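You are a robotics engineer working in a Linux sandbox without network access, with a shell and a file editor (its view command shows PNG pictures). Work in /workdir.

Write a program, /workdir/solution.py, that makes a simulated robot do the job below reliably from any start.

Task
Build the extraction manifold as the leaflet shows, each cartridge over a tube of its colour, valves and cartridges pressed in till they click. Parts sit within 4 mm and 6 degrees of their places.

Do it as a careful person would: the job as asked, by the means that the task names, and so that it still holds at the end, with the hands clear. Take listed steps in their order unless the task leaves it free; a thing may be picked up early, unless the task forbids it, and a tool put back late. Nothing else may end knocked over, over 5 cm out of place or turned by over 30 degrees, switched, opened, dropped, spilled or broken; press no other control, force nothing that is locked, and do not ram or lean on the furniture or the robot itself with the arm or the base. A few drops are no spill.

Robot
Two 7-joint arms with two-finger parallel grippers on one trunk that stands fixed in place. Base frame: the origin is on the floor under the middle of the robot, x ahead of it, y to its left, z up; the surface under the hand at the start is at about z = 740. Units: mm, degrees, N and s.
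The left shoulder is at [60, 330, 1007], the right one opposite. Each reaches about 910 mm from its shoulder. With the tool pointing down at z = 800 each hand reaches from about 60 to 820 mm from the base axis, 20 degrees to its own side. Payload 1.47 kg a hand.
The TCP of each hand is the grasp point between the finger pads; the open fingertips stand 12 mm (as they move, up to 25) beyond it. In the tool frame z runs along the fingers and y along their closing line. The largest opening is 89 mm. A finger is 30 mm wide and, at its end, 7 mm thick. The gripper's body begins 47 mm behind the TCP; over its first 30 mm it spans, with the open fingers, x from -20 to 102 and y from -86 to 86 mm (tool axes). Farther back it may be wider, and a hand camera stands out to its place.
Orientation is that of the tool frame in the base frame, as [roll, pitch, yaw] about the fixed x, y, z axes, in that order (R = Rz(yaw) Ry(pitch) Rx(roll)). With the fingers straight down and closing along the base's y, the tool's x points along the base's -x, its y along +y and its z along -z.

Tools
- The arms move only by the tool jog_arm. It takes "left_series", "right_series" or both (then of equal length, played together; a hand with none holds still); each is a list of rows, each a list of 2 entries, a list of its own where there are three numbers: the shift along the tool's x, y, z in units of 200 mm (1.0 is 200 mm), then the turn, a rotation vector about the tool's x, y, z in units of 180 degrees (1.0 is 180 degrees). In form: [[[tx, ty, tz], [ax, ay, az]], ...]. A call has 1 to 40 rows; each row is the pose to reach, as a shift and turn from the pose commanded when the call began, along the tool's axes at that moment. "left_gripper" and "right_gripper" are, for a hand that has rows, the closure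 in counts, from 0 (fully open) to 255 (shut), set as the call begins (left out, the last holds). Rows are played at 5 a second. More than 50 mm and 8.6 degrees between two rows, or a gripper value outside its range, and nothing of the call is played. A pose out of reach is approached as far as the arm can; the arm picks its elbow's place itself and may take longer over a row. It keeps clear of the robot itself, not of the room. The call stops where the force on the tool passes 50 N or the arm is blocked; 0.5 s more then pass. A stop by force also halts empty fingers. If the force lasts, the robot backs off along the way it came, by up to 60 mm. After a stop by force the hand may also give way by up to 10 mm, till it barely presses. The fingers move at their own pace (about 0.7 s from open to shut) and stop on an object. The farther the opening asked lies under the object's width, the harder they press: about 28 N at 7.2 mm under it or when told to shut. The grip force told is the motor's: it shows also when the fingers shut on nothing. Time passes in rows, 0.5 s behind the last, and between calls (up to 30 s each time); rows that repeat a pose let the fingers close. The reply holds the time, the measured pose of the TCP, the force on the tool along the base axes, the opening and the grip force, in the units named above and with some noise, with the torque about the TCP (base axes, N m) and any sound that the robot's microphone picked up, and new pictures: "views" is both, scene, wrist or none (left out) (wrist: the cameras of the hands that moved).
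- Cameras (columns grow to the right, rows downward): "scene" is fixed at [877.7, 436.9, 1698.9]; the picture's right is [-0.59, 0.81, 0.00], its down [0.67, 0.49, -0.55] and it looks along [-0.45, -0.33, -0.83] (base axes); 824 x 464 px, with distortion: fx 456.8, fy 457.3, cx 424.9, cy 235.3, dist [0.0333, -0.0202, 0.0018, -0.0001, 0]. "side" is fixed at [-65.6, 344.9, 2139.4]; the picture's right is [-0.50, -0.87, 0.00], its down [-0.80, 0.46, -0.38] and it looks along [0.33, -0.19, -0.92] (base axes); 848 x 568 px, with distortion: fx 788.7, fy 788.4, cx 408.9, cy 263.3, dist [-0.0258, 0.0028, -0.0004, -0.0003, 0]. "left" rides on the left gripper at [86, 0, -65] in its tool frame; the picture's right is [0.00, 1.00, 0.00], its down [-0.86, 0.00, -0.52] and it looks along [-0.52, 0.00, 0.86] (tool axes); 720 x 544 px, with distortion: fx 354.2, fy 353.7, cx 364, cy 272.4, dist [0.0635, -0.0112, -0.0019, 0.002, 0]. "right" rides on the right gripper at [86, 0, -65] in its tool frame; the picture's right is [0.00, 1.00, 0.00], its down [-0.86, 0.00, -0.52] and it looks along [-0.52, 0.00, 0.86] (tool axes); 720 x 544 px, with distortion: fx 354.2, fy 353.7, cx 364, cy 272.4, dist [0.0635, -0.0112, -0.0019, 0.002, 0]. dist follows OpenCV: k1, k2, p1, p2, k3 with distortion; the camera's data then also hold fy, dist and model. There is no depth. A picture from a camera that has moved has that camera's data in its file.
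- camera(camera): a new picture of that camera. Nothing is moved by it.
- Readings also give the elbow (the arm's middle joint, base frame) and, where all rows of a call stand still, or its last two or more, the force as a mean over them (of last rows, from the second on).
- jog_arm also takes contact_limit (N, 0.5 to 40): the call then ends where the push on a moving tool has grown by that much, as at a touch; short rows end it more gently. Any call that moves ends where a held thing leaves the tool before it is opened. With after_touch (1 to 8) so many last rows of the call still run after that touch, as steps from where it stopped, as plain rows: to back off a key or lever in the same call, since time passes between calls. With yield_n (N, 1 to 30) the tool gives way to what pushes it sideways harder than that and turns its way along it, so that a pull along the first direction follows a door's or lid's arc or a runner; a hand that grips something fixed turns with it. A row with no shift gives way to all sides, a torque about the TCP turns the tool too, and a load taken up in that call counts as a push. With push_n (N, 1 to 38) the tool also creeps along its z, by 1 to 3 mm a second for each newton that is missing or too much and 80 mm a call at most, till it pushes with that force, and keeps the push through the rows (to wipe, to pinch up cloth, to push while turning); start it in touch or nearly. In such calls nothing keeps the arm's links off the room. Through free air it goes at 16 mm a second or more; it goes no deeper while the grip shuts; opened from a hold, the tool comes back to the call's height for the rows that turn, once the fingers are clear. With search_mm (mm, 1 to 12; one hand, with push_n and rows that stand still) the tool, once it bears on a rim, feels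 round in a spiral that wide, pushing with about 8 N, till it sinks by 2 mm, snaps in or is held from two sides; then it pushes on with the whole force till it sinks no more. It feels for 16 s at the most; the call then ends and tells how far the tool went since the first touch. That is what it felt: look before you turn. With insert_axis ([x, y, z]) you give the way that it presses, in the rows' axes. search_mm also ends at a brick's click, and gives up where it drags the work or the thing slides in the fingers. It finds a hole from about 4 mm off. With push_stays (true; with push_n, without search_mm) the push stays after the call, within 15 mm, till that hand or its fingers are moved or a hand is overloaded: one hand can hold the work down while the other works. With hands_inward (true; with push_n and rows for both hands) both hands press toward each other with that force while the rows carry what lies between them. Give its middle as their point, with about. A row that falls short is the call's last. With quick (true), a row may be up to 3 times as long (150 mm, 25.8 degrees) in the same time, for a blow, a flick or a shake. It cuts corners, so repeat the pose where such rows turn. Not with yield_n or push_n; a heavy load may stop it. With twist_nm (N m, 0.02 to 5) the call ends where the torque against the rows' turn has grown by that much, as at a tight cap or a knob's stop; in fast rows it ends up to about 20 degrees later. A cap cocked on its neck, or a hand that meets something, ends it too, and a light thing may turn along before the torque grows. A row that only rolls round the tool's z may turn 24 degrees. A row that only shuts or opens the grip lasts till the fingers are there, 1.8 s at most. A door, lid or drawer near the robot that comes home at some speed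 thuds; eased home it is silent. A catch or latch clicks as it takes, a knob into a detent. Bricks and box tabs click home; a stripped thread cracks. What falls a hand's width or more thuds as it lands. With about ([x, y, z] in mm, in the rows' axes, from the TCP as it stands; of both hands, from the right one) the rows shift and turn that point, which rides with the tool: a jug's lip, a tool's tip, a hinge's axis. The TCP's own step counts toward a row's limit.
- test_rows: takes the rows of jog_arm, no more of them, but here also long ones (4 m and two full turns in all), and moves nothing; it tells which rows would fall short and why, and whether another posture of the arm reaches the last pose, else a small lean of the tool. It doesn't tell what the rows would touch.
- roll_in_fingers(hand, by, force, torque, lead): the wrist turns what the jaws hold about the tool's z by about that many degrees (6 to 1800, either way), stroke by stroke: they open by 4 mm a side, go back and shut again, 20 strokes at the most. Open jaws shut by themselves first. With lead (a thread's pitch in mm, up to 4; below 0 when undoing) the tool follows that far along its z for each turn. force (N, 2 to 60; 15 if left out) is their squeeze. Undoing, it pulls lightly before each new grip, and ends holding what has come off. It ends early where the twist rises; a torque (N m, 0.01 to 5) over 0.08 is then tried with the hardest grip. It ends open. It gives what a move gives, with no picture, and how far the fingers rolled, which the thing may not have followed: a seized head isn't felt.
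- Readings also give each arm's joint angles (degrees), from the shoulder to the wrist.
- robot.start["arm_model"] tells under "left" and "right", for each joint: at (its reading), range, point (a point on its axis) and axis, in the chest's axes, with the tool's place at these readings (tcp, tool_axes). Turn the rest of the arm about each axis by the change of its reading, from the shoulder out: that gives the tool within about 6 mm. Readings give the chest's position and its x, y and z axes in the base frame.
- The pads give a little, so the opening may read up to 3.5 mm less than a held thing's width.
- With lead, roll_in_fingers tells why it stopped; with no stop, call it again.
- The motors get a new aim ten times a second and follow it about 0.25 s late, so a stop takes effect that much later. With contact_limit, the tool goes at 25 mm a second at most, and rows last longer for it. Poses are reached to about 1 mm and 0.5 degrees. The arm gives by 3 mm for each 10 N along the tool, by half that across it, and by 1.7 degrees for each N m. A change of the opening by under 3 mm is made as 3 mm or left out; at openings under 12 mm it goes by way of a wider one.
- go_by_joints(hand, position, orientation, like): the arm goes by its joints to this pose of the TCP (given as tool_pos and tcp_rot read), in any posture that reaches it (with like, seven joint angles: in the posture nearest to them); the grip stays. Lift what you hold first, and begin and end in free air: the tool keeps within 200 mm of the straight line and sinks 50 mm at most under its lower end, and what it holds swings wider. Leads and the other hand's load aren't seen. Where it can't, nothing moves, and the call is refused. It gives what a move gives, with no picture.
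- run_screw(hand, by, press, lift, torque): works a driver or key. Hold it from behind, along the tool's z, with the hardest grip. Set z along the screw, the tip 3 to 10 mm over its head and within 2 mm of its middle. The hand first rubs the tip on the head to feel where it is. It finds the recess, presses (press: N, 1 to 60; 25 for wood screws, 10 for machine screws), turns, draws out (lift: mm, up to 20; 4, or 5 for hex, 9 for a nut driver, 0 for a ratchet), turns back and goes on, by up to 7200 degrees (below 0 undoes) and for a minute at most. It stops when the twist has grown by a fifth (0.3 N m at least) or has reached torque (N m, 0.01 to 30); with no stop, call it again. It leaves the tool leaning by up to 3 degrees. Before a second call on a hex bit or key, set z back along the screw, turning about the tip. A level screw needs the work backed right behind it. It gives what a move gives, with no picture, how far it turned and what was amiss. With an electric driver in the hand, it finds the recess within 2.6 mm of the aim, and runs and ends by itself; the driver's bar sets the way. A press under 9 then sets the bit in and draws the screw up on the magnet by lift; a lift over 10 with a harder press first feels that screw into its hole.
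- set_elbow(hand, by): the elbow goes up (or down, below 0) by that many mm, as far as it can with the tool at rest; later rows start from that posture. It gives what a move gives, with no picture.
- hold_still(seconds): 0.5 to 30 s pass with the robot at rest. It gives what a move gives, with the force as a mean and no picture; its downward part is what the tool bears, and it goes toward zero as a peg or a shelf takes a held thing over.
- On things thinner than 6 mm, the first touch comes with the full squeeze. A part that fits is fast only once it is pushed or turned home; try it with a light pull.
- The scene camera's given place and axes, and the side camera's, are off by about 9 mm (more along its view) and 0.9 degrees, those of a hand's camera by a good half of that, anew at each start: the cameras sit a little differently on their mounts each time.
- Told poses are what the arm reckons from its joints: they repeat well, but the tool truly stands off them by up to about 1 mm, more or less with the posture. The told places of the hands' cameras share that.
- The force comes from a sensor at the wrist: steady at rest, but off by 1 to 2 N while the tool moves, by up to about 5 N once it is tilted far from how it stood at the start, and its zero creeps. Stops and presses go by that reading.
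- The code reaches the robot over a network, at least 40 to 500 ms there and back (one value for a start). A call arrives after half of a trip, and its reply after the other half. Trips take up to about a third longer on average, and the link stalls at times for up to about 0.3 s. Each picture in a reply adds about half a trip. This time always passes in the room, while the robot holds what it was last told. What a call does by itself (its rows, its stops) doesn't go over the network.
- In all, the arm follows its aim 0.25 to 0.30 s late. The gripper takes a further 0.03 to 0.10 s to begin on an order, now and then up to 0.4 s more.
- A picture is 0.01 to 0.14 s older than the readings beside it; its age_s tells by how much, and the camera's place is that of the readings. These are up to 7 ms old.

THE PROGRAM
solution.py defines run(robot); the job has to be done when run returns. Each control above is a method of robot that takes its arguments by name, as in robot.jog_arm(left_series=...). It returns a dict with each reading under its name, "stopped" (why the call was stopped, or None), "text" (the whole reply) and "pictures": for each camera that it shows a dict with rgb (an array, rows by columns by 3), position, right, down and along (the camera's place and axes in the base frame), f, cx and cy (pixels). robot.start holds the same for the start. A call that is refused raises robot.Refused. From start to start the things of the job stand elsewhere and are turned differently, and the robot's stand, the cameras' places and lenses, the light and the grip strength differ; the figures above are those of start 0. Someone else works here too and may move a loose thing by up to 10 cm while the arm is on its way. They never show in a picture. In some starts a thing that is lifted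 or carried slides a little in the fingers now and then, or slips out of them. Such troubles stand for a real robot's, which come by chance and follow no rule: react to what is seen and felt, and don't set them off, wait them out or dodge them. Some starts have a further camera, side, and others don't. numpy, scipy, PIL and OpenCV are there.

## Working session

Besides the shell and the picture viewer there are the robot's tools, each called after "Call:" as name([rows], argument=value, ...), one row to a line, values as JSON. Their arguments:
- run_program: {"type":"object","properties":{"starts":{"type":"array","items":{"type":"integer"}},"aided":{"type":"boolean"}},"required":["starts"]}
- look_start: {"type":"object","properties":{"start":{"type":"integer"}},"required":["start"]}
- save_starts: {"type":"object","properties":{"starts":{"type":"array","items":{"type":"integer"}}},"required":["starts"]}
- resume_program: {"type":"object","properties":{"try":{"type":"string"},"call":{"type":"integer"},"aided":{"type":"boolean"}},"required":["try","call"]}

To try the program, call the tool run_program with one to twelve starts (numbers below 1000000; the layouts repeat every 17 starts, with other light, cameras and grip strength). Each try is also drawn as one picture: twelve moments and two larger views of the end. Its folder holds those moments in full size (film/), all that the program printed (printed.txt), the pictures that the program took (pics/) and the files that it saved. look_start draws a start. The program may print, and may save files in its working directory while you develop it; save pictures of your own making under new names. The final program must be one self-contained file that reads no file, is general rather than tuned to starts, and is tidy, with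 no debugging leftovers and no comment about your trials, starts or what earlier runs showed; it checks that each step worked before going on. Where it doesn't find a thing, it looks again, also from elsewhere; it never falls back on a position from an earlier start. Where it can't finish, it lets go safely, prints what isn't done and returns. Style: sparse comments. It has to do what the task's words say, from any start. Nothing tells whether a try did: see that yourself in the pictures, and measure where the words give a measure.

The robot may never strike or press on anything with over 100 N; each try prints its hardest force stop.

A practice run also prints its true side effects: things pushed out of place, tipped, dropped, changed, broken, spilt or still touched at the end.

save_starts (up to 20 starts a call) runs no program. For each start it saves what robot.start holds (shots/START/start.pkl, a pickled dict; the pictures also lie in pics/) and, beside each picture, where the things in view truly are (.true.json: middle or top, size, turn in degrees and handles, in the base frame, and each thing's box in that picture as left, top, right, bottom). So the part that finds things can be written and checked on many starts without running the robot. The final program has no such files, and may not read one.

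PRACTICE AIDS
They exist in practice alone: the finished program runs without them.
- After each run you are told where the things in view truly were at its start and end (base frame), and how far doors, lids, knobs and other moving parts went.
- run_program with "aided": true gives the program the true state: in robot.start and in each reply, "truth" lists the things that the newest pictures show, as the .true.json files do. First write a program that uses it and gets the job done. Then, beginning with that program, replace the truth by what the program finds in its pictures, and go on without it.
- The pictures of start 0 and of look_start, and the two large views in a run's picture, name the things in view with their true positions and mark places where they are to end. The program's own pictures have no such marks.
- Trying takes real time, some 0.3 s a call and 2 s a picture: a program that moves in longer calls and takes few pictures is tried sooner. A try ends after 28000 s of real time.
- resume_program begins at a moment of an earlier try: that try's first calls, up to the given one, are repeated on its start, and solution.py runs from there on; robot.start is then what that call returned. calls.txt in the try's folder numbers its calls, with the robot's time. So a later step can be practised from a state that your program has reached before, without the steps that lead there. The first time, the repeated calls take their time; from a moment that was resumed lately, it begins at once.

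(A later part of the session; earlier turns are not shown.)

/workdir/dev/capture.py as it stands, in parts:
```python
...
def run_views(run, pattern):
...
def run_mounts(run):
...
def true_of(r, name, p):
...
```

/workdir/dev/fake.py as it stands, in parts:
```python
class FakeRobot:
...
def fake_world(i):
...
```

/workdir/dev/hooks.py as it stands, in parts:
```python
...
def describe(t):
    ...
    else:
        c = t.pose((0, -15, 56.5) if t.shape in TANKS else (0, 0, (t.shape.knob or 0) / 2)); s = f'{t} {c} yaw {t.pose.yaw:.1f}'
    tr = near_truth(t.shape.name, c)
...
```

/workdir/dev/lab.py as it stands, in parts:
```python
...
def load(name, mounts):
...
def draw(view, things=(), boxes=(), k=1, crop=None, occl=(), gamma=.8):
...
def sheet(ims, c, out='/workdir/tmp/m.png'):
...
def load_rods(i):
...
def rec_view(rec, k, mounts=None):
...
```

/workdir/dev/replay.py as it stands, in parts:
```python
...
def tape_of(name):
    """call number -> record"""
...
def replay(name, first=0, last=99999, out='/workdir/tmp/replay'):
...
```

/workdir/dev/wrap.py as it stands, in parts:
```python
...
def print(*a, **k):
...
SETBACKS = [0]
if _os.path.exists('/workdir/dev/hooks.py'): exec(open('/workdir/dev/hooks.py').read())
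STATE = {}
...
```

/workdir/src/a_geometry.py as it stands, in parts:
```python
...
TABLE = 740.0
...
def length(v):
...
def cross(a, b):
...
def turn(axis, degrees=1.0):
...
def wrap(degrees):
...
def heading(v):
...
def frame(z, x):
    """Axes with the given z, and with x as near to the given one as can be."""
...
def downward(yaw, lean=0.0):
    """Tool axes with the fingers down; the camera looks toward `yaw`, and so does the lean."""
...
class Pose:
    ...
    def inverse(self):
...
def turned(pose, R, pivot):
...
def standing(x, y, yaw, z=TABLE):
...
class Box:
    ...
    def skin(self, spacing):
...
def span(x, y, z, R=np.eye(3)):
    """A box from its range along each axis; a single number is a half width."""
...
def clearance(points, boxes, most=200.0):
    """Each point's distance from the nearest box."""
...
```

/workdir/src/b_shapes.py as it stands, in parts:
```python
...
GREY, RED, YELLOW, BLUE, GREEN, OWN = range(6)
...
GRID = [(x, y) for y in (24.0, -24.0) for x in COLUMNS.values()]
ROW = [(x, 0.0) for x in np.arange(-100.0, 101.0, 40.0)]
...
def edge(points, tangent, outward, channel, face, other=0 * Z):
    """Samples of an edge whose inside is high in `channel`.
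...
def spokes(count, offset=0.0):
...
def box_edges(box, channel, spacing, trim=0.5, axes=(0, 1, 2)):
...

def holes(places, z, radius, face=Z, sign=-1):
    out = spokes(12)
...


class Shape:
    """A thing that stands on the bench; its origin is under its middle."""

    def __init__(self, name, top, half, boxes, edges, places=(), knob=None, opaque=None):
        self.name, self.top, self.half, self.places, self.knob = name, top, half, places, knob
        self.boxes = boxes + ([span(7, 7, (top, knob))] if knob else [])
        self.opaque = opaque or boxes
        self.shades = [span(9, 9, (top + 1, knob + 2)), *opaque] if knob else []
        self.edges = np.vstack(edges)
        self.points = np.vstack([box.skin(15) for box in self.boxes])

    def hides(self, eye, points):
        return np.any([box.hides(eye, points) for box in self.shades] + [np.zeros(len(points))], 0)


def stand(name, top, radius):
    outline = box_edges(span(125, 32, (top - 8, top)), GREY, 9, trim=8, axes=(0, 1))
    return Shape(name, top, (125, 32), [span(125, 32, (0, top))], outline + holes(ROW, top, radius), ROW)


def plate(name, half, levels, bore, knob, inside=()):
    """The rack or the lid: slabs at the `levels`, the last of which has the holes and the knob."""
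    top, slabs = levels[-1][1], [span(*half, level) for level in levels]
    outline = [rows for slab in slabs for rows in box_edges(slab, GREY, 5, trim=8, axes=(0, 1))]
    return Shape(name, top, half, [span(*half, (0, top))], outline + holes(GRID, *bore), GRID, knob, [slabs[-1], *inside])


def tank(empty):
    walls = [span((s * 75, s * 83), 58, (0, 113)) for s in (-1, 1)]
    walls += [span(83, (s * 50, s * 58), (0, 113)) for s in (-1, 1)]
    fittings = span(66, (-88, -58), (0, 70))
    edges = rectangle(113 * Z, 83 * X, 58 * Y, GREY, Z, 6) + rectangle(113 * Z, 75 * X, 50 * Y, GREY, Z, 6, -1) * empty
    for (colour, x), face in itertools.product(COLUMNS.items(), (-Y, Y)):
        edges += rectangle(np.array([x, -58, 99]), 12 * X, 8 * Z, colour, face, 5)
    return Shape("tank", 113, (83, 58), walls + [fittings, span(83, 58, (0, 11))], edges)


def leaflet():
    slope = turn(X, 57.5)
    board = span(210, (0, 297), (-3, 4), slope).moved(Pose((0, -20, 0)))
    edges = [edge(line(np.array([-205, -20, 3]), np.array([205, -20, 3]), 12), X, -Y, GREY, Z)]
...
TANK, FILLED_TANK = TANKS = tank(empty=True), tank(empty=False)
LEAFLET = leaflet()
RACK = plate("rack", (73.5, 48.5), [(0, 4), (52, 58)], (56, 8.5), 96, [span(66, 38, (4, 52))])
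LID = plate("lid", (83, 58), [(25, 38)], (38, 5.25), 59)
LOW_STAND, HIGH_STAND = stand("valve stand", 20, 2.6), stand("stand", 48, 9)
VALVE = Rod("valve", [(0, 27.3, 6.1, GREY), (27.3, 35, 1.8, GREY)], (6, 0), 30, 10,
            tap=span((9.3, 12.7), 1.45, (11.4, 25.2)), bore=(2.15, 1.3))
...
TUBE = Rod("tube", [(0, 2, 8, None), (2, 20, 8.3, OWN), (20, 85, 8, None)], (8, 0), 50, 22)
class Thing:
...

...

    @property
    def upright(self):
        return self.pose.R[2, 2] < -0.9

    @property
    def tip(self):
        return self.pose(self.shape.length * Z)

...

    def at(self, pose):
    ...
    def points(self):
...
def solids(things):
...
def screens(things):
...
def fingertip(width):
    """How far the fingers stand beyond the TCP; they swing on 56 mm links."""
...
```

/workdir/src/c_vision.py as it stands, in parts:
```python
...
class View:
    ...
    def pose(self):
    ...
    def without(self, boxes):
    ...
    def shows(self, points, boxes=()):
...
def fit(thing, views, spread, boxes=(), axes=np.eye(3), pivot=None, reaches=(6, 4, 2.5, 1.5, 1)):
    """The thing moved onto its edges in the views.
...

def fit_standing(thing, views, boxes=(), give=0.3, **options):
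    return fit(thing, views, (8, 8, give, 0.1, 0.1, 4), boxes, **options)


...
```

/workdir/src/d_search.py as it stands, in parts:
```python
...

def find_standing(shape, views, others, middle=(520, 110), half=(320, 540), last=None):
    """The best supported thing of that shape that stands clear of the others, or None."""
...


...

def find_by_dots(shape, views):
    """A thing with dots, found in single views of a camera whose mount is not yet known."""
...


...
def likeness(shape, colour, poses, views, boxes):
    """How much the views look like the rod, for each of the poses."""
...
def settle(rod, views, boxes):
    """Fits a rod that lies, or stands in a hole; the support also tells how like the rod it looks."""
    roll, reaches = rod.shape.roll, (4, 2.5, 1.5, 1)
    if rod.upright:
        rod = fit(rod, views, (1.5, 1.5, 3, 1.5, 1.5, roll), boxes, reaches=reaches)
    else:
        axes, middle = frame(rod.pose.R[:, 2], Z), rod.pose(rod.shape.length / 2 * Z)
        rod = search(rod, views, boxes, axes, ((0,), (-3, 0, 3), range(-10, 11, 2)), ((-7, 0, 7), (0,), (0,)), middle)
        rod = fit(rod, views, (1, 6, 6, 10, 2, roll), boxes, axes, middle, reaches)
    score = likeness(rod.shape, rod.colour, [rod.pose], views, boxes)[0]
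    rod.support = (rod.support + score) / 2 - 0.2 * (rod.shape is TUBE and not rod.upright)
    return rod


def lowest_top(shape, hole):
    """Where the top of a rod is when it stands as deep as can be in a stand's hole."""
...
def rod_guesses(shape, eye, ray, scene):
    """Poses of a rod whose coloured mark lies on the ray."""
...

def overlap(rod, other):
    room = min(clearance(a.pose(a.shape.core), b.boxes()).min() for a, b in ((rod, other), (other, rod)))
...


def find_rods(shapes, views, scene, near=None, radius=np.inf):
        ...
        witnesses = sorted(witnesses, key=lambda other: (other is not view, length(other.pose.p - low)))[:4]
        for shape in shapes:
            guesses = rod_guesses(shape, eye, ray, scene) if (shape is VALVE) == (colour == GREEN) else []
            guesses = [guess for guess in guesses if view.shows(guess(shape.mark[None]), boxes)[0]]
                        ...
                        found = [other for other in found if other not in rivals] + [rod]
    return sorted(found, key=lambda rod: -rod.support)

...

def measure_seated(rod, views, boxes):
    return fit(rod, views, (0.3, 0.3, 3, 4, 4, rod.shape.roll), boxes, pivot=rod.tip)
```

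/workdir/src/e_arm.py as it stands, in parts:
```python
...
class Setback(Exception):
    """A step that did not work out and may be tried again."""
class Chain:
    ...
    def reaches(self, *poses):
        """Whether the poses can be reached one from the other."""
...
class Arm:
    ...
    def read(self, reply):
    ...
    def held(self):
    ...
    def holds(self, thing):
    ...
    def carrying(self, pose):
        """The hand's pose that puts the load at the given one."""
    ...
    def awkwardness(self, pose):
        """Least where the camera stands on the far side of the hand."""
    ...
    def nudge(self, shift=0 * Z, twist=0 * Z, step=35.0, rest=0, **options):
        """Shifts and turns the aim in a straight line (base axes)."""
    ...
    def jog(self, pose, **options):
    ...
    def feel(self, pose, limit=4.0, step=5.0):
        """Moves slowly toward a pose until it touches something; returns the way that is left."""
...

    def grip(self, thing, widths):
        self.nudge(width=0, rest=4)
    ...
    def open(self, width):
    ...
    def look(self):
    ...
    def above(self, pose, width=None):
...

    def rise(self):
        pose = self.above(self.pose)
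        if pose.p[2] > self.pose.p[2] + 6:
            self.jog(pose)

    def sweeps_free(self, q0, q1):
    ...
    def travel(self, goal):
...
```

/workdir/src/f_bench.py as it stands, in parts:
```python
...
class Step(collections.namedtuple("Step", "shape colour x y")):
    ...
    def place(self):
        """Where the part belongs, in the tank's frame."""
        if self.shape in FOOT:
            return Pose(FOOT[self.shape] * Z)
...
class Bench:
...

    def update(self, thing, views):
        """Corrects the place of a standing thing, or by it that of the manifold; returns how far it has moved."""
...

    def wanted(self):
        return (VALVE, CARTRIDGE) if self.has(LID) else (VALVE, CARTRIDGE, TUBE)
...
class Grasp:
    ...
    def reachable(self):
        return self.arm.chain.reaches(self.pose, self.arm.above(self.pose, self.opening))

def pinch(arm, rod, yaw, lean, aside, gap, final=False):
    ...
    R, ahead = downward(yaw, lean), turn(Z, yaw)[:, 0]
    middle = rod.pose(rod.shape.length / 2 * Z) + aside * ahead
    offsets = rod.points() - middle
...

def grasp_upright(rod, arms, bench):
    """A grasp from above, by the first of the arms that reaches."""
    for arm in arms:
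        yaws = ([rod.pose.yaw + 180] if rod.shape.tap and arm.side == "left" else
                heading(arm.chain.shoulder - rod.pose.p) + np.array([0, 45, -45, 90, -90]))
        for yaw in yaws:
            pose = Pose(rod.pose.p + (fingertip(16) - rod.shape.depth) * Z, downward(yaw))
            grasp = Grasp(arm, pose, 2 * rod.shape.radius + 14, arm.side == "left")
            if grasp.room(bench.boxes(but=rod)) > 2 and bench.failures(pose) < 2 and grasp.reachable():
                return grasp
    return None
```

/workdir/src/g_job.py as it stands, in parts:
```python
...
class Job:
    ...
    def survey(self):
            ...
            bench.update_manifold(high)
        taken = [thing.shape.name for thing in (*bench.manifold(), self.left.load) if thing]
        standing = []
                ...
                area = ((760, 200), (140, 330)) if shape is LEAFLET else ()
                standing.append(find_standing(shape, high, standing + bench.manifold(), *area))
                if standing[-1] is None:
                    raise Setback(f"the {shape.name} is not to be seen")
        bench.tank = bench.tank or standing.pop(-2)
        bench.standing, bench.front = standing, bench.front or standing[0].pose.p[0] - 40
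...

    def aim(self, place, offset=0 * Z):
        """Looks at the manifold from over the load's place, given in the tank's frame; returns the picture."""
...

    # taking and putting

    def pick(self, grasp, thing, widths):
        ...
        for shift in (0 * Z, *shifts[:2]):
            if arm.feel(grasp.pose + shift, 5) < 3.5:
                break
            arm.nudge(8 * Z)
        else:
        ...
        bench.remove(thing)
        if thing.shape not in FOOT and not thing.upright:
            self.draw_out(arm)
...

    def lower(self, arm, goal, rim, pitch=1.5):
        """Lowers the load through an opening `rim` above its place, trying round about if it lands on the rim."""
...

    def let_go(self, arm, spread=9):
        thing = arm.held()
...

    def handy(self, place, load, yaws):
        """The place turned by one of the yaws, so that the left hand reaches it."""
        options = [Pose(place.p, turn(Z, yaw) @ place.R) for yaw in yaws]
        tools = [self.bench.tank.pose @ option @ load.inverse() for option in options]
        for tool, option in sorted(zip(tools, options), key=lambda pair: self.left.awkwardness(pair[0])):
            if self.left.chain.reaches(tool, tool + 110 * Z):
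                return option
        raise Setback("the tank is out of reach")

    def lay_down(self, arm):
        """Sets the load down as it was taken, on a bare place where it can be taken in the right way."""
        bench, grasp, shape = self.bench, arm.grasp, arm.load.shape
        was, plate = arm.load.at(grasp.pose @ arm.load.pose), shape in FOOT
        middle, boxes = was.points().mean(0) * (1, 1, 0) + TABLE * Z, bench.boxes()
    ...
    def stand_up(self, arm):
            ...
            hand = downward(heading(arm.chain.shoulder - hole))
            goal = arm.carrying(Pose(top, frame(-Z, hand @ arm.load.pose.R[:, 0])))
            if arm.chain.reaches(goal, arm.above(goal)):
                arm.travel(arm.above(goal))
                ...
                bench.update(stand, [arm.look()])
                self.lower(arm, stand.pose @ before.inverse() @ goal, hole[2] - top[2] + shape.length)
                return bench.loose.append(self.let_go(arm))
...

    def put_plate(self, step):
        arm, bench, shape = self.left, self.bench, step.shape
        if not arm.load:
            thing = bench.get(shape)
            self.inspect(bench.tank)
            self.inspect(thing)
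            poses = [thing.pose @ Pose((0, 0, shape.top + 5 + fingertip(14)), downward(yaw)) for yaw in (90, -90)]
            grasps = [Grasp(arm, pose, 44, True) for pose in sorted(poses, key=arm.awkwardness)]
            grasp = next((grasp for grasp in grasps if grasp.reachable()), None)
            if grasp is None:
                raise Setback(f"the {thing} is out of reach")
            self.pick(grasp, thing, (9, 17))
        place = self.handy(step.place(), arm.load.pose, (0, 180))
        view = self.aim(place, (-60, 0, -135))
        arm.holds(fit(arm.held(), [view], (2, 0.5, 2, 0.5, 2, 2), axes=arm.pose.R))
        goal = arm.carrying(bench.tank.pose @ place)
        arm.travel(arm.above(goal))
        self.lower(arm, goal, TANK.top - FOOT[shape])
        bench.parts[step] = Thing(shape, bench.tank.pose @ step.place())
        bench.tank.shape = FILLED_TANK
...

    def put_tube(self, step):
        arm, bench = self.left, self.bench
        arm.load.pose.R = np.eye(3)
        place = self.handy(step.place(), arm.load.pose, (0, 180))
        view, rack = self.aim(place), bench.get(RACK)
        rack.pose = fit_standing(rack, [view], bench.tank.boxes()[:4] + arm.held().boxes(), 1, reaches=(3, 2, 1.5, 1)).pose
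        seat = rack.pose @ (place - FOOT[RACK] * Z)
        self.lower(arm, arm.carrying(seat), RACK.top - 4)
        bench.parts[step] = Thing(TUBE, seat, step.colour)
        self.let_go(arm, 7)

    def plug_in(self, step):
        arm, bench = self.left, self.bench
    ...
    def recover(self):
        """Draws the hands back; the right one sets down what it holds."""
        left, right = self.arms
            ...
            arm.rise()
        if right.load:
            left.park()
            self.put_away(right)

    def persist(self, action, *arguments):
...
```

```bash
cd /workdir && cat > dev/ed.py <<'E'
B,C,D,E_,F,G=[f'/workdir/src/{n}.py' for n in ('b_shapes','c_vision','d_search','e_arm','f_bench','g_job')]
A='/workdir/src/a_geometry.py'
def sub(path, old, new):
    s=open(path).read(); assert s.count(old)==1,(path,old[:60],s.count(old)); open(path,'w').write(s.replace(old,new))
def between(path, first, until, new):
    s=open(path).read(); assert s.count(first)==1,(path,first,s.count(first)); i=s.index(first); j=s.index(until,i+len(first)) if until else len(s); open(path,'w').write(s[:i]+new+s[j:])
E
python3 - <<'E'
exec(open('/workdir/dev/ed.py').read())
between(B,'class Shape:','def tank(empty)','''class Shape:
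    """A thing that stands on the bench; its origin is under its middle.

    `opaque` boxes hide other things, and `shades` hide its own edges.
    """

    def __init__(self, name, top, half, boxes, edges, places=(), opaque=None, shades=()):
        self.name, self.top, self.half, self.places = name, top, half, places
        self.boxes, self.opaque, self.shades = boxes, opaque or boxes, shades
        self.edges = np.vstack(edges)
        self.points = np.vstack([box.skin(15) for box in boxes])

    def hides(self, eye, points):
        return np.any([np.zeros(len(points)), *(box.hides(eye, points) for box in self.shades)], 0)


def outline(half, heights, spacing):
    return box_edges(span(*half, heights), GREY, spacing, trim=8, axes=(0, 1))


def stand(name, top, radius):
    half = (125, 32)
    return Shape(name, top, half, [span(*half, (0, top))], outline(half, (top - 8, top), 9) + holes(ROW, top, radius), ROW)


def rack():
    half = (73.5, 48.5)
    edges = outline(half, (0, 4), 5) + outline(half, (52, 58), 5) + holes(GRID, 56, 8.5)
    opaque = [span(*half, (52, 55)), span(66, 38, (4, 52))]
    boxes = [span(*half, (0, 58)), span(7, 7, (58, 96))]
    return Shape("rack", 58, half, boxes, edges, GRID, opaque, [*opaque, span(9, 9, (59, 98))])


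def lid():
    half = (83, 58)
    edges = outline(half, (25, 38), 5) + holes(GRID, 38, 5.25)
    boxes = [span(*half, (0, 38)), span(7, 7, (38, 59))]
    return Shape("lid", 38, half, boxes, edges, GRID, [span(*half, (25, 38))], [span(9, 9, (39, 61))])


''')
between(B,'LEAFLET = leaflet()','LOW_STAND, HIGH','''RACK, LID = PLATES = rack(), lid()
LEAFLET = leaflet()
''')
between(B,'def holes(','class Shape','''def holes(places, z, radius, face=Z):
    out = spokes(12)
    return [edge(radius * out + (x, y, z), cross(Z, out), -out, GREY, face) for x, y in places]


''')
sub('/workdir/dev/hooks.py','(t.shape.knob or 0) / 2','{RACK: 48, LID: 29.5}.get(t.shape, 0)')
E
python3 tmp/a5.py; python3 tmp/a6.py | head -5
```

```text
029_start1 [ 0.15 -0.02  1.01] [-0.01  0.27 -0.06] 0 0.8917290234406409 153
029_start2 [0.15 0.65 1.21] [-0.25 -0.73  1.78] 1 0.9384021044619464 152
029_start3 [-0.43 -0.15  1.39] [-0.04 -0.08 -0.  ] 0 0.8411490334397772 153
029_start4 [0.09 0.28 1.58] [ 0.22 -0.22  0.02] 0 0.9593695197975859 161
029_start5 [-0.16  0.58  0.62] [-0.   -0.3  -0.17] 0 0.8989159988397167 160
029_start6 [-0.28 -0.95  1.48] [-0.09 -0.27  0.27] 0 0.90438205750449 155
029_start1 knob in tool [-0.17 -0.04  1.83] [-0.02  0.28 -0.06] 0.8864914830597003
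029_start3 knob in tool [-0.1   0.47  1.57] [-0.   -0.38  0.  ] 0.9083014854151832
029_start4 knob in tool [ 0.68 -0.68  1.77] [ 0.25 -0.   -0.04] 0.9527192635666517
029_start5 knob in tool [ 0.79 -0.8   1.85] [ 0.18 -0.41 -0.21] 0.9404739280096731
029_start6 knob in tool [ 0.27 -0.12  1.91] [ 0.01 -0.21  0.51] 0.9292862514377558
```

```bash
cd /workdir && python3 - <<'E'
exec(open('/workdir/dev/ed.py').read())
between(D,'def find_standing(','def find_by_dots','''def surest(things):
    """The best supported of the things that were well seen, or None."""
    return max((thing for thing in things if thing.seen > 90 and thing.support > 0.45), key=lambda thing: thing.support, default=None)


def find_standing(shape, views, others, middle=(520, 110), half=(320, 540), floor=TABLE):
    """A thing of that shape that stands clear of the others, or None."""
    yaws = np.arange(51.0, 130.0, 3.0) if shape is LEAFLET else np.arange(0.0, 180.0, 3.0)
    flips = {"tank": (0, 180), "leaflet": (180,)}.get(shape.name, (0,))
    return surest(fit_standing(guess.at(guess.pose @ Pose(R=turn(Z, flip))), views, screens(others))
                  for guess in locate(shape, views, middle, half, yaws, 4, floor) for flip in flips
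                  if clearance(np.array([(*guess.pose.p[:2], TABLE)]), solids(others))[0] > 30)


def find_fallen(shape, views, others):
    """A plate that lies askew or on top of other things, or None."""
    return surest(fit(guess, views, (8, 8, 20, 10, 10, 4), screens(others), reaches=(16, 12, 9, 6, 4, 2.5, 1.5, 1))
                  for height in (10, 30, 55, 100)
                  for guess in locate(shape, views, (520, 110), (320, 540), np.arange(0.0, 180.0, 4.0), 4, TABLE + height))


def find_again(thing, views, others):
    """A standing thing at or near its last place, turned as little as its symmetry allows."""
    here = fit_standing(thing, views, screens(others))
    there = find_standing(thing.shape, views, others, thing.pose.p[:2], (120, 120), thing.pose.p[2])
    if here.seen > 20 and here.support > max(0.45, there.support - 0.1 if there else 0):
        return here
    if there and thing.shape not in TANKS and abs(wrap(there.pose.yaw - thing.pose.yaw)) > 90:
        there.pose = there.pose @ Pose(R=turn(Z, 180))
    return there


''')
sub(C,'''def fit_standing(thing, views, boxes=(), give=0.3, **options):
    return fit(thing, views, (8, 8, give, 0.1, 0.1, 4), boxes, **options)''','''def fit_standing(thing, views, boxes=(), give=1.0, **options):
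    return fit(thing, views, (8, 8, 3 if thing.shape is HIGH_STAND else give, 0.1, 0.1, 4), boxes, **options)''')
E
cat > tmp/a7.py <<'E'
exec(open('/workdir/dev/replay.py').read())
run='029_start2'; T=tape_of(run); M=run_mounts(run); ks=run_views(run,'overview>look')[-8:]
V=[rec_view(T,k,M) for k in ks]
S=[]
for shape in (LOW_STAND,HIGH_STAND,HIGH_STAND,FILLED_TANK):
    S.append(find_standing(shape,V,S)); print(S[-1],S[-1] and (S[-1].pose.p,S[-1].support))
t0=time.time(); print(find_standing(LID,V,S)); l=find_fallen(LID,V,S); print(l.pose(29.5*Z),l.pose.yaw,np.degrees(np.arccos(l.pose.R[2,2])),l.support,l.seen,time.time()-t0,true_of(V[0].reply,'lid',l.pose.p))
l2=find_fallen(RACK,V,S); print(l2 and (l2.pose.p,l2.support))
sheet([draw(v,[l],occl=screens(S)) for v in V[1:3]],2)
E
python3 tmp/a7.py
```

```text
valve stand (array([334.54, -40.35, 739.77]), np.float64(0.8885765543860231))
stand (array([534.69, -31.67, 741.9 ]), np.float64(0.8606451612903225))
stand (array([445.08, -40.58, 737.8 ]), np.float64(0.7265359158289996))
tank (array([524.38, 249.5 , 739.23]), np.float64(0.7286624562720205))
None
[357.47 145.94 780.49] 160.44668111057592 7.954098872537399 0.8882265275707899 671 9.27647352218628 {'name': 'manifold lid', 'centre': [358.0, 146.0, 780.0], 'size': [166.0, 116.0, 59.0], 'yaw': -20.0, 'tilt': 8, 'foot_top_z': [738.0, 821.0]}
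(array([522.59, 247.52, 753.07]), np.float64(0.5661058162260053))
```

View /workdir/tmp/m.png

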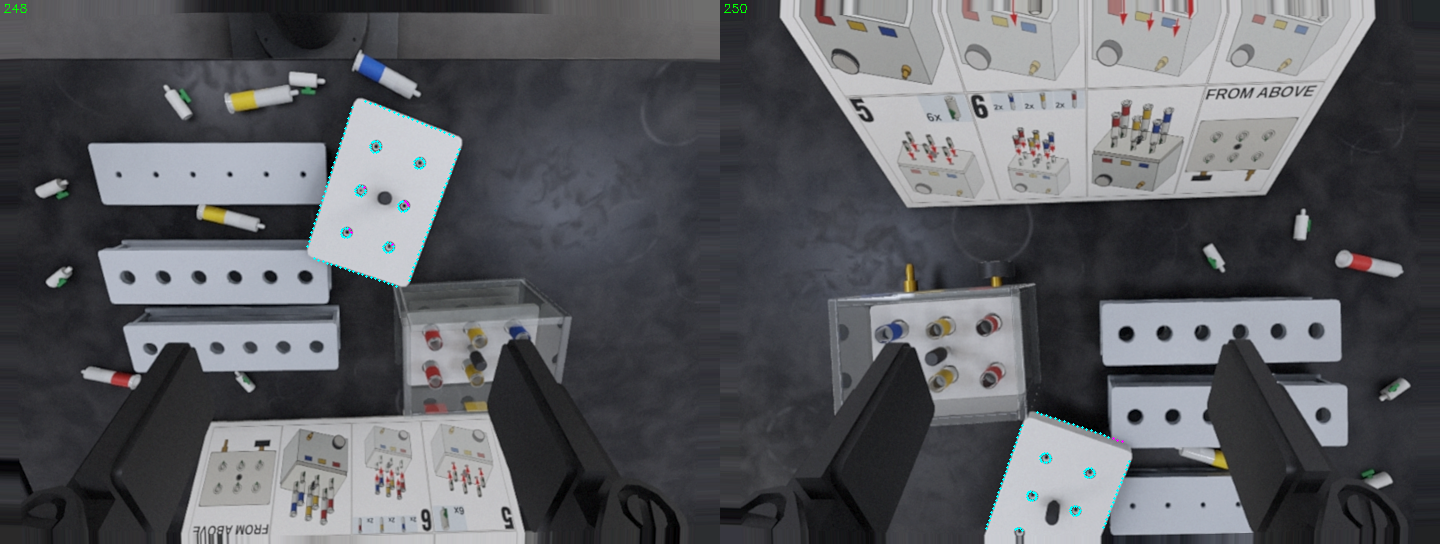

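```bash
cd /workdir && python3 - <<'E'
exec(open('/workdir/dev/ed.py').read())
# search
sub(D,'''    roll, reaches = rod.shape.roll, (4, 2.5, 1.5, 1)
    if rod.upright:
        rod = fit(rod, views, (1.5, 1.5, 3, 1.5, 1.5, roll), boxes, reaches=reaches)
    else:
        axes, middle = frame(rod.pose.R[:, 2], Z), rod.pose(rod.shape.length / 2 * Z)
''','''    roll, reaches, middle = rod.shape.roll, (4, 2.5, 1.5, 1), rod.middle
    if rod.upright:
        rod = fit(rod, views, (1.5, 1.5, 3, 1.5, 1.5, roll), boxes, pivot=middle, reaches=reaches)
    else:
        axes = frame(rod.pose.R[:, 2], Z)
''')
sub(D,'''and not rod.upright)
    return rod
''','''and not rod.upright)
    if rod.upright:
        rod.pose = turned(rod.pose, frame(-Z, rod.pose.R[:, 0]) @ rod.pose.R.T, rod.middle)
    return rod
''')
between(D,'''        for shape in shapes:
            guesses = rod_guesses''','''    return sorted(found, key=lambda rod: -rod.support)''','''        rods = []
        for shape in shapes:
            guesses = rod_guesses(shape, eye, ray, scene) if (shape is VALVE) == (colour == GREEN) else []
            guesses = [guess for guess in guesses if view.shows(guess(shape.mark[None]), boxes)[0]]
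            if guesses:
                rods += [settle(Thing(shape, guess, colour), witnesses, boxes)
                         for guess in shortlist(guesses, likeness(shape, colour, guesses, witnesses, boxes))]
        for rod in sorted(rods, key=lambda rod: rod.support)[-1:]:
            rivals = [other for other in found if overlap(rod, other)]
            if rod.support > max([0.4] + [other.support for other in rivals]):
                found = [other for other in found if other not in rivals] + [rod]
''')
sub(D,'''def overlap(rod, other):''','''def shortlist(guesses, scores):
    """The likeliest of the guesses, the likeliest that points another way, and the likeliest upright one."""
    axes = np.array([guess.R[:, 2] for guess in guesses])
    scores = scores + 0.3 * (axes[:, 2] < -0.9)
    others = axes @ axes[scores.argmax()] < 0.5
    picks = {scores.argmax(), (scores + 9 * others).argmax(), (scores + 9 * (axes[:, 2] < -0.9)).argmax()}
    return [guesses[k] for k in picks if scores[k] > max(0.1, scores.max() - 0.3)]


def overlap(rod, other):''')
sub(D,'''def measure_seated(''','''def measure_plate(plate, view, axes):
    """The rack or the lid in the camera's own hand."""
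    return fit(plate, [view], (1, 0.5, 3, 0.3, 3, 2), axes=axes, pivot=plate.boxes()[-1].pose.p)


def measure_seated(''')
sub(B,'''    @property
    def mark(self):''','''    @property
    def middle(self):
        return self.pose(self.shape.length / 2 * Z)

    @property
    def mark(self):''')
sub(F,'''middle = rod.pose(rod.shape.length / 2 * Z) + aside * ahead''','''middle = rod.middle + aside * ahead''')
# bench
sub(F,'''        return self.arm.chain.reaches(self.pose, self.arm.above(self.pose, self.opening))''',
'''        return self.arm.chain.reaches(self.pose, self.pose + 146 * Z, self.arm.above(self.pose, self.opening))''')
between(F,'def grasp_upright(',None,'''def grasp_upright(rod, arms, bench):
    """A grasp from above, leaning as little as will do. Only a tube can be put in by a hand that leans."""
    boxes, half = bench.boxes(but=rod), rod.shape.depth / 2
    for arm, slant in itertools.product(arms, (0, 15, 28, 40)):
        final = arm.side == "left" and (rod.shape is TUBE or not slant)
        inward = heading(arm.chain.shoulder - rod.pose.p)
        for yaw in [rod.pose.yaw + 180] if final and rod.shape.tap else inward + np.array([0, 20, -20, 45, -45, 90, -90]):
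            R = downward(yaw, -slant)
            pose = Pose(rod.pose(half * Z) + (half - fingertip(16)) * R[:, 2], R)
            grasp = Grasp(arm, pose, 2 * rod.shape.radius + 14, final)
            if grasp.room(boxes) > 2 and bench.failures(pose) < 2 and grasp.reachable():
                return grasp
    return None
''')
between(F,'''    def update(self, thing, views):''','''    def wanted''','''    def update(self, thing, views, least=0.0):
        """Corrects the place of a standing thing, or by it that of the manifold; returns how far it has moved."""
        whole = thing in self.manifold()
        others = [other for other in self.scene()
                  if other is not thing and not (whole and other.shape in (*TANKS, RACK, TUBE))]
        found = find_again(thing, views, others)
        if found is None:
            raise Setback(f"the {thing} is not to be seen")
        change = found.pose @ thing.pose.inverse()
        moved = length(change(thing.points()) - thing.points()).max()
        if moved > least:
            for part in self.manifold() if whole else [thing]:
                part.pose = change @ part.pose
        return moved

    def update_manifold(self, views):
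        """The lid can be measured well from any view; the clear tank only from several."""
        if self.has(LID):
            return self.update(self.get(LID), views)
        return self.update(self.tank, views, 5.0 * (len(views) < 2))

''')
# arm
sub(E_,'''    def rise(self):
        pose = self.above(self.pose)
        if pose.p[2] > self.pose.p[2] + 6:
            self.jog(pose)
''','''    def rise(self):
        shift = self.above(self.pose).p - self.pose.p
        if shift[2] > 6:
            self.nudge(shift)
''')
sub(E_,'''    def grip(self, thing, widths):''','''    def descend(self, pose, *legs, limit=3.0):
        """Feels down toward a pose in legs, each a height and a step that corrects the error of the last.

        Returns the height at which it touched something, or None.
        """
        for height, step in legs:
            if height < self.pose.p[2] - pose.p[2]:
                self.feel(pose + height * Z, limit, step)
                if self.reply["stopped"]:
                    return self.pose.p[2] - pose.p[2]
        return None

    def grip(self, thing, widths):''')
# job
between(G,'''    def aim(self, place''','''    # taking and putting''','''    def aim(self, place):
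        """Looks at the manifold from over the load's place, given in the tank's frame; returns the picture."""
        arm, bench = self.left, self.bench
        for _ in range(3):
            arm.travel(arm.above(arm.carrying(bench.tank.pose @ place)))
            view = arm.look()
            if bench.update_manifold([view.without(screens([arm.held()]))]) < 10:
                return view
        raise Setback("the tank is not where it was")

''')
sub(G,'''            if arm.feel(grasp.pose + shift, 5) < 3.5:
                break
''','''            if (arm.descend(grasp.pose + shift, (25, 5), (0, 2.5), limit=5) or 0) < 3.5:
                break
''')
between(G,'''    def lower(self''','''    def let_go''','''    def lower(self, arm, place, rim):
        """Lowers the load to its place through an opening `rim` above it, trying round about where it catches."""
        for offset in spiral(1.3, 2):
            if arm.load.shape in PLATES:
                arm.holds(measure_plate(arm.held(), arm.look(), arm.pose.R))
            legs = (rim + 19, 5), (rim + 11, 4), (rim + 3, 2), (rim - 4, 0.6), (6, 3), (-9, 1.5)
            rim = arm.descend(arm.carrying(place) + offset, *legs)
            if rim is None:
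                break
            if rim < 12:
                return
            arm.nudge(18 * Z)
        raise Setback(f"the {arm.load} does not go in")

''')
between(G,'''    def handy(self''','''    def lay_down''','''    def handy(self, place, load, yaws):
        """The place turned by one of the yaws, so that the left hand reaches it and has room there."""
        arm, boxes = self.left, solids(self.bench.manifold())
        options = [Pose(place.p, turn(Z, yaw) @ place.R) for yaw in yaws]
        grasps = [Grasp(arm, self.bench.tank.pose @ option @ load.inverse(), 24, True) for option in options]
        costs = [arm.awkwardness(grasp.pose) - 400 * min(grasp.room(boxes), 3) for grasp in grasps]
        for k in np.argsort(costs):
            if arm.chain.reaches(grasps[k].pose, grasps[k].pose + 125 * Z):
                return options[k]
        raise Setback("the tank is out of reach")

''')
sub(G,'''            goal = arm.carrying(Pose(top, frame(-Z, hand @ arm.load.pose.R[:, 0])))
''','''            place = Pose(top, frame(-Z, hand @ arm.load.pose.R[:, 0]))
            goal = arm.carrying(place)
''')
sub(G,'''stand.pose @ before.inverse() @ goal, hole[2]''','''stand.pose @ before.inverse() @ place, hole[2]''')
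between(G,'''    def put_plate(self''','''    # rods''','''    def put_plate(self, step):
        arm, bench, shape = self.left, self.bench, step.shape
        thing = bench.get(shape)
        self.inspect(bench.tank)
        self.inspect(thing)
        poses = [thing.pose @ Pose((0, 0, shape.top + 4 + fingertip(14)), downward(yaw)) for yaw in (90, -90)]
        grasps = [Grasp(arm, pose, 44, True) for pose in sorted(poses, key=arm.awkwardness)]
        grasp = next((grasp for grasp in grasps if grasp.reachable()), None)
        if grasp is None:
            raise Setback(f"the {thing} is out of reach")
        self.pick(grasp, thing, (9, 17))
        place = bench.tank.pose @ self.handy(step.place(), arm.load.pose, (0, 180))
        arm.travel(arm.above(arm.carrying(place)))
        self.lower(arm, place, TANK.top - FOOT[shape])
        bench.parts[step] = Thing(shape, bench.tank.pose @ step.place())
        bench.tank.shape = FILLED_TANK
        self.let_go(arm, 30)

''')
between(G,'''    def put_tube(self''','''    def plug_in''','''    def put_tube(self, step):
        arm, bench = self.left, self.bench
        arm.load.pose.R = frame(arm.load.pose.R[:, 2], X)
        place = self.handy(step.place(), arm.load.pose, range(0, 360, 30))
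        view, rack = self.aim(place), bench.get(RACK)
        rack.pose = fit_standing(rack, [view], bench.tank.boxes()[:4] + arm.held().boxes(), reaches=(4, 3, 2, 1.5, 1)).pose
        seat = rack.pose @ (place - FOOT[RACK] * Z)
        self.lower(arm, seat, RACK.top - 4)
        bench.parts[step] = Thing(TUBE, seat, step.colour)
        self.let_go(arm, 7)

''')
sub(G,'''                standing.append(find_standing(shape, high, standing + bench.manifold(), *area))
                if standing[-1] is None:
                    raise Setback(f"the {shape.name} is not to be seen")
''','''                others = standing + bench.manifold()
                thing = find_standing(shape, high, others, *area) or (shape in PLATES and find_fallen(shape, high, others))
                if not thing:
                    raise Setback(f"the {shape.name} is not to be seen")
                standing.append(thing)
''')
sub(G,'''        taken = [thing.shape.name for thing in (*bench.manifold(), self.left.load) if thing]''','''        taken = [thing.shape.name for thing in bench.manifold()]''')
sub(G,'''        if right.load:
            left.park()
            self.put_away(right)
''','''        if left.load and left.load.shape in (*PLATES, TUBE):
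            self.put_away(left)
        if right.load:
            left.park()
            self.put_away(right)
''')
sub(G,'''"""Draws the hands back; the right one sets down what it holds."""''','''"""Draws the hands back and sets down what they hold, but for a rod that the left one can gauge."""''')
s=open(G).read().replace('shape in FOOT','shape in PLATES').replace('shape not in FOOT','shape not in PLATES'); open(G,'w').write(s)
sub(F,'if self.shape in FOOT:','if self.shape in PLATES:')
E
cat > tmp/a8.py <<'E'
exec(open('/workdir/dev/replay.py').read()); exec(open('/workdir/dev/fake.py').read())
for i in range(17):
    b,L,R=fake_world(i); job=Job(FakeRobot(i)); job.bench=b; job.left,job.right=job.arms=[L,R]
    b.parts={STAGES[0][0]:Thing(RACK,b.tank.pose+11*Z)}; b.loose+=[t for t in load_rods(i) if t.shape is TUBE]; out=[]; t0=time.time()
    for step in STAGES[1]:
        rod=job.choose(step)[0]; rod.pose=Pose(rod.pose.p,frame(-Z,X)); L.load=None; g=job.grasp_for(rod,job.arms)
        if g is None: out.append('NONE'); continue
        b.remove(rod); load=g.pose.inverse()@rod.pose; load.R=frame(load.R[:,2],X); L.load=rod.at(load)
        pl=job.handy(step.place(),load,range(0,360,30)); tool=b.tank.pose@pl@load.inverse()
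        hov=L.above(tool)
        out.append(f"{g.arm.side[0]}{np.degrees(np.arccos(-g.pose.R[2,2])):.0f} r{g.room(b.boxes()):.0f}/{Grasp(L,tool,24,1).room(solids(b.manifold())):.1f} y{wrap(pl.yaw+90):.0f} h{hov.p[2]-tool.p[2]:.0f}{'' if L.chain.reaches(hov) else '!'}")
        b.parts[step]=Thing(TUBE,b.tank.pose@pl,step.colour)
    print(i,' | '.join(out),round(time.time()-t0))
E
python3 tmp/a8.py
```

```text
0 l0 r4/3.1 y-150 h129 | l0 r10/5.4 y-180 h129 | l0 r5/3.1 y-150 h129 | l0 r5/3.1 y-150 h129 | l15 r4/4.1 y-180 h129 | l15 r10/1.5 y30 h129 1Traceback (most recent call last):
  File "/workdir/tmp/a8.py", line 3, in <module>
    b,L,R=fake_world(i); job=Job(FakeRobot(i)); job.bench=b; job.left,job.right=job.arms=[L,R]
          ~~~~~~~~~~^^^
  File "<string>", line 5, in fake_world
  File "<string>", line 37, in load_all
  File "<string>", line 16, in load_start
TypeError: Pose.__call__() takes 2 positional arguments but 3 were given
```

```bash
cd /workdir && ls && wc -l src/*.py
```

```text
build.py
data
dev
pics
runs
shots
solution.py
src
start0
tmp
  143 src/a_geometry.py
  235 src/b_shapes.py
  213 src/c_vision.py
  250 src/d_search.py
  256 src/e_arm.py
  170 src/f_bench.py
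  550 src/g_job.py
 1817 total
```

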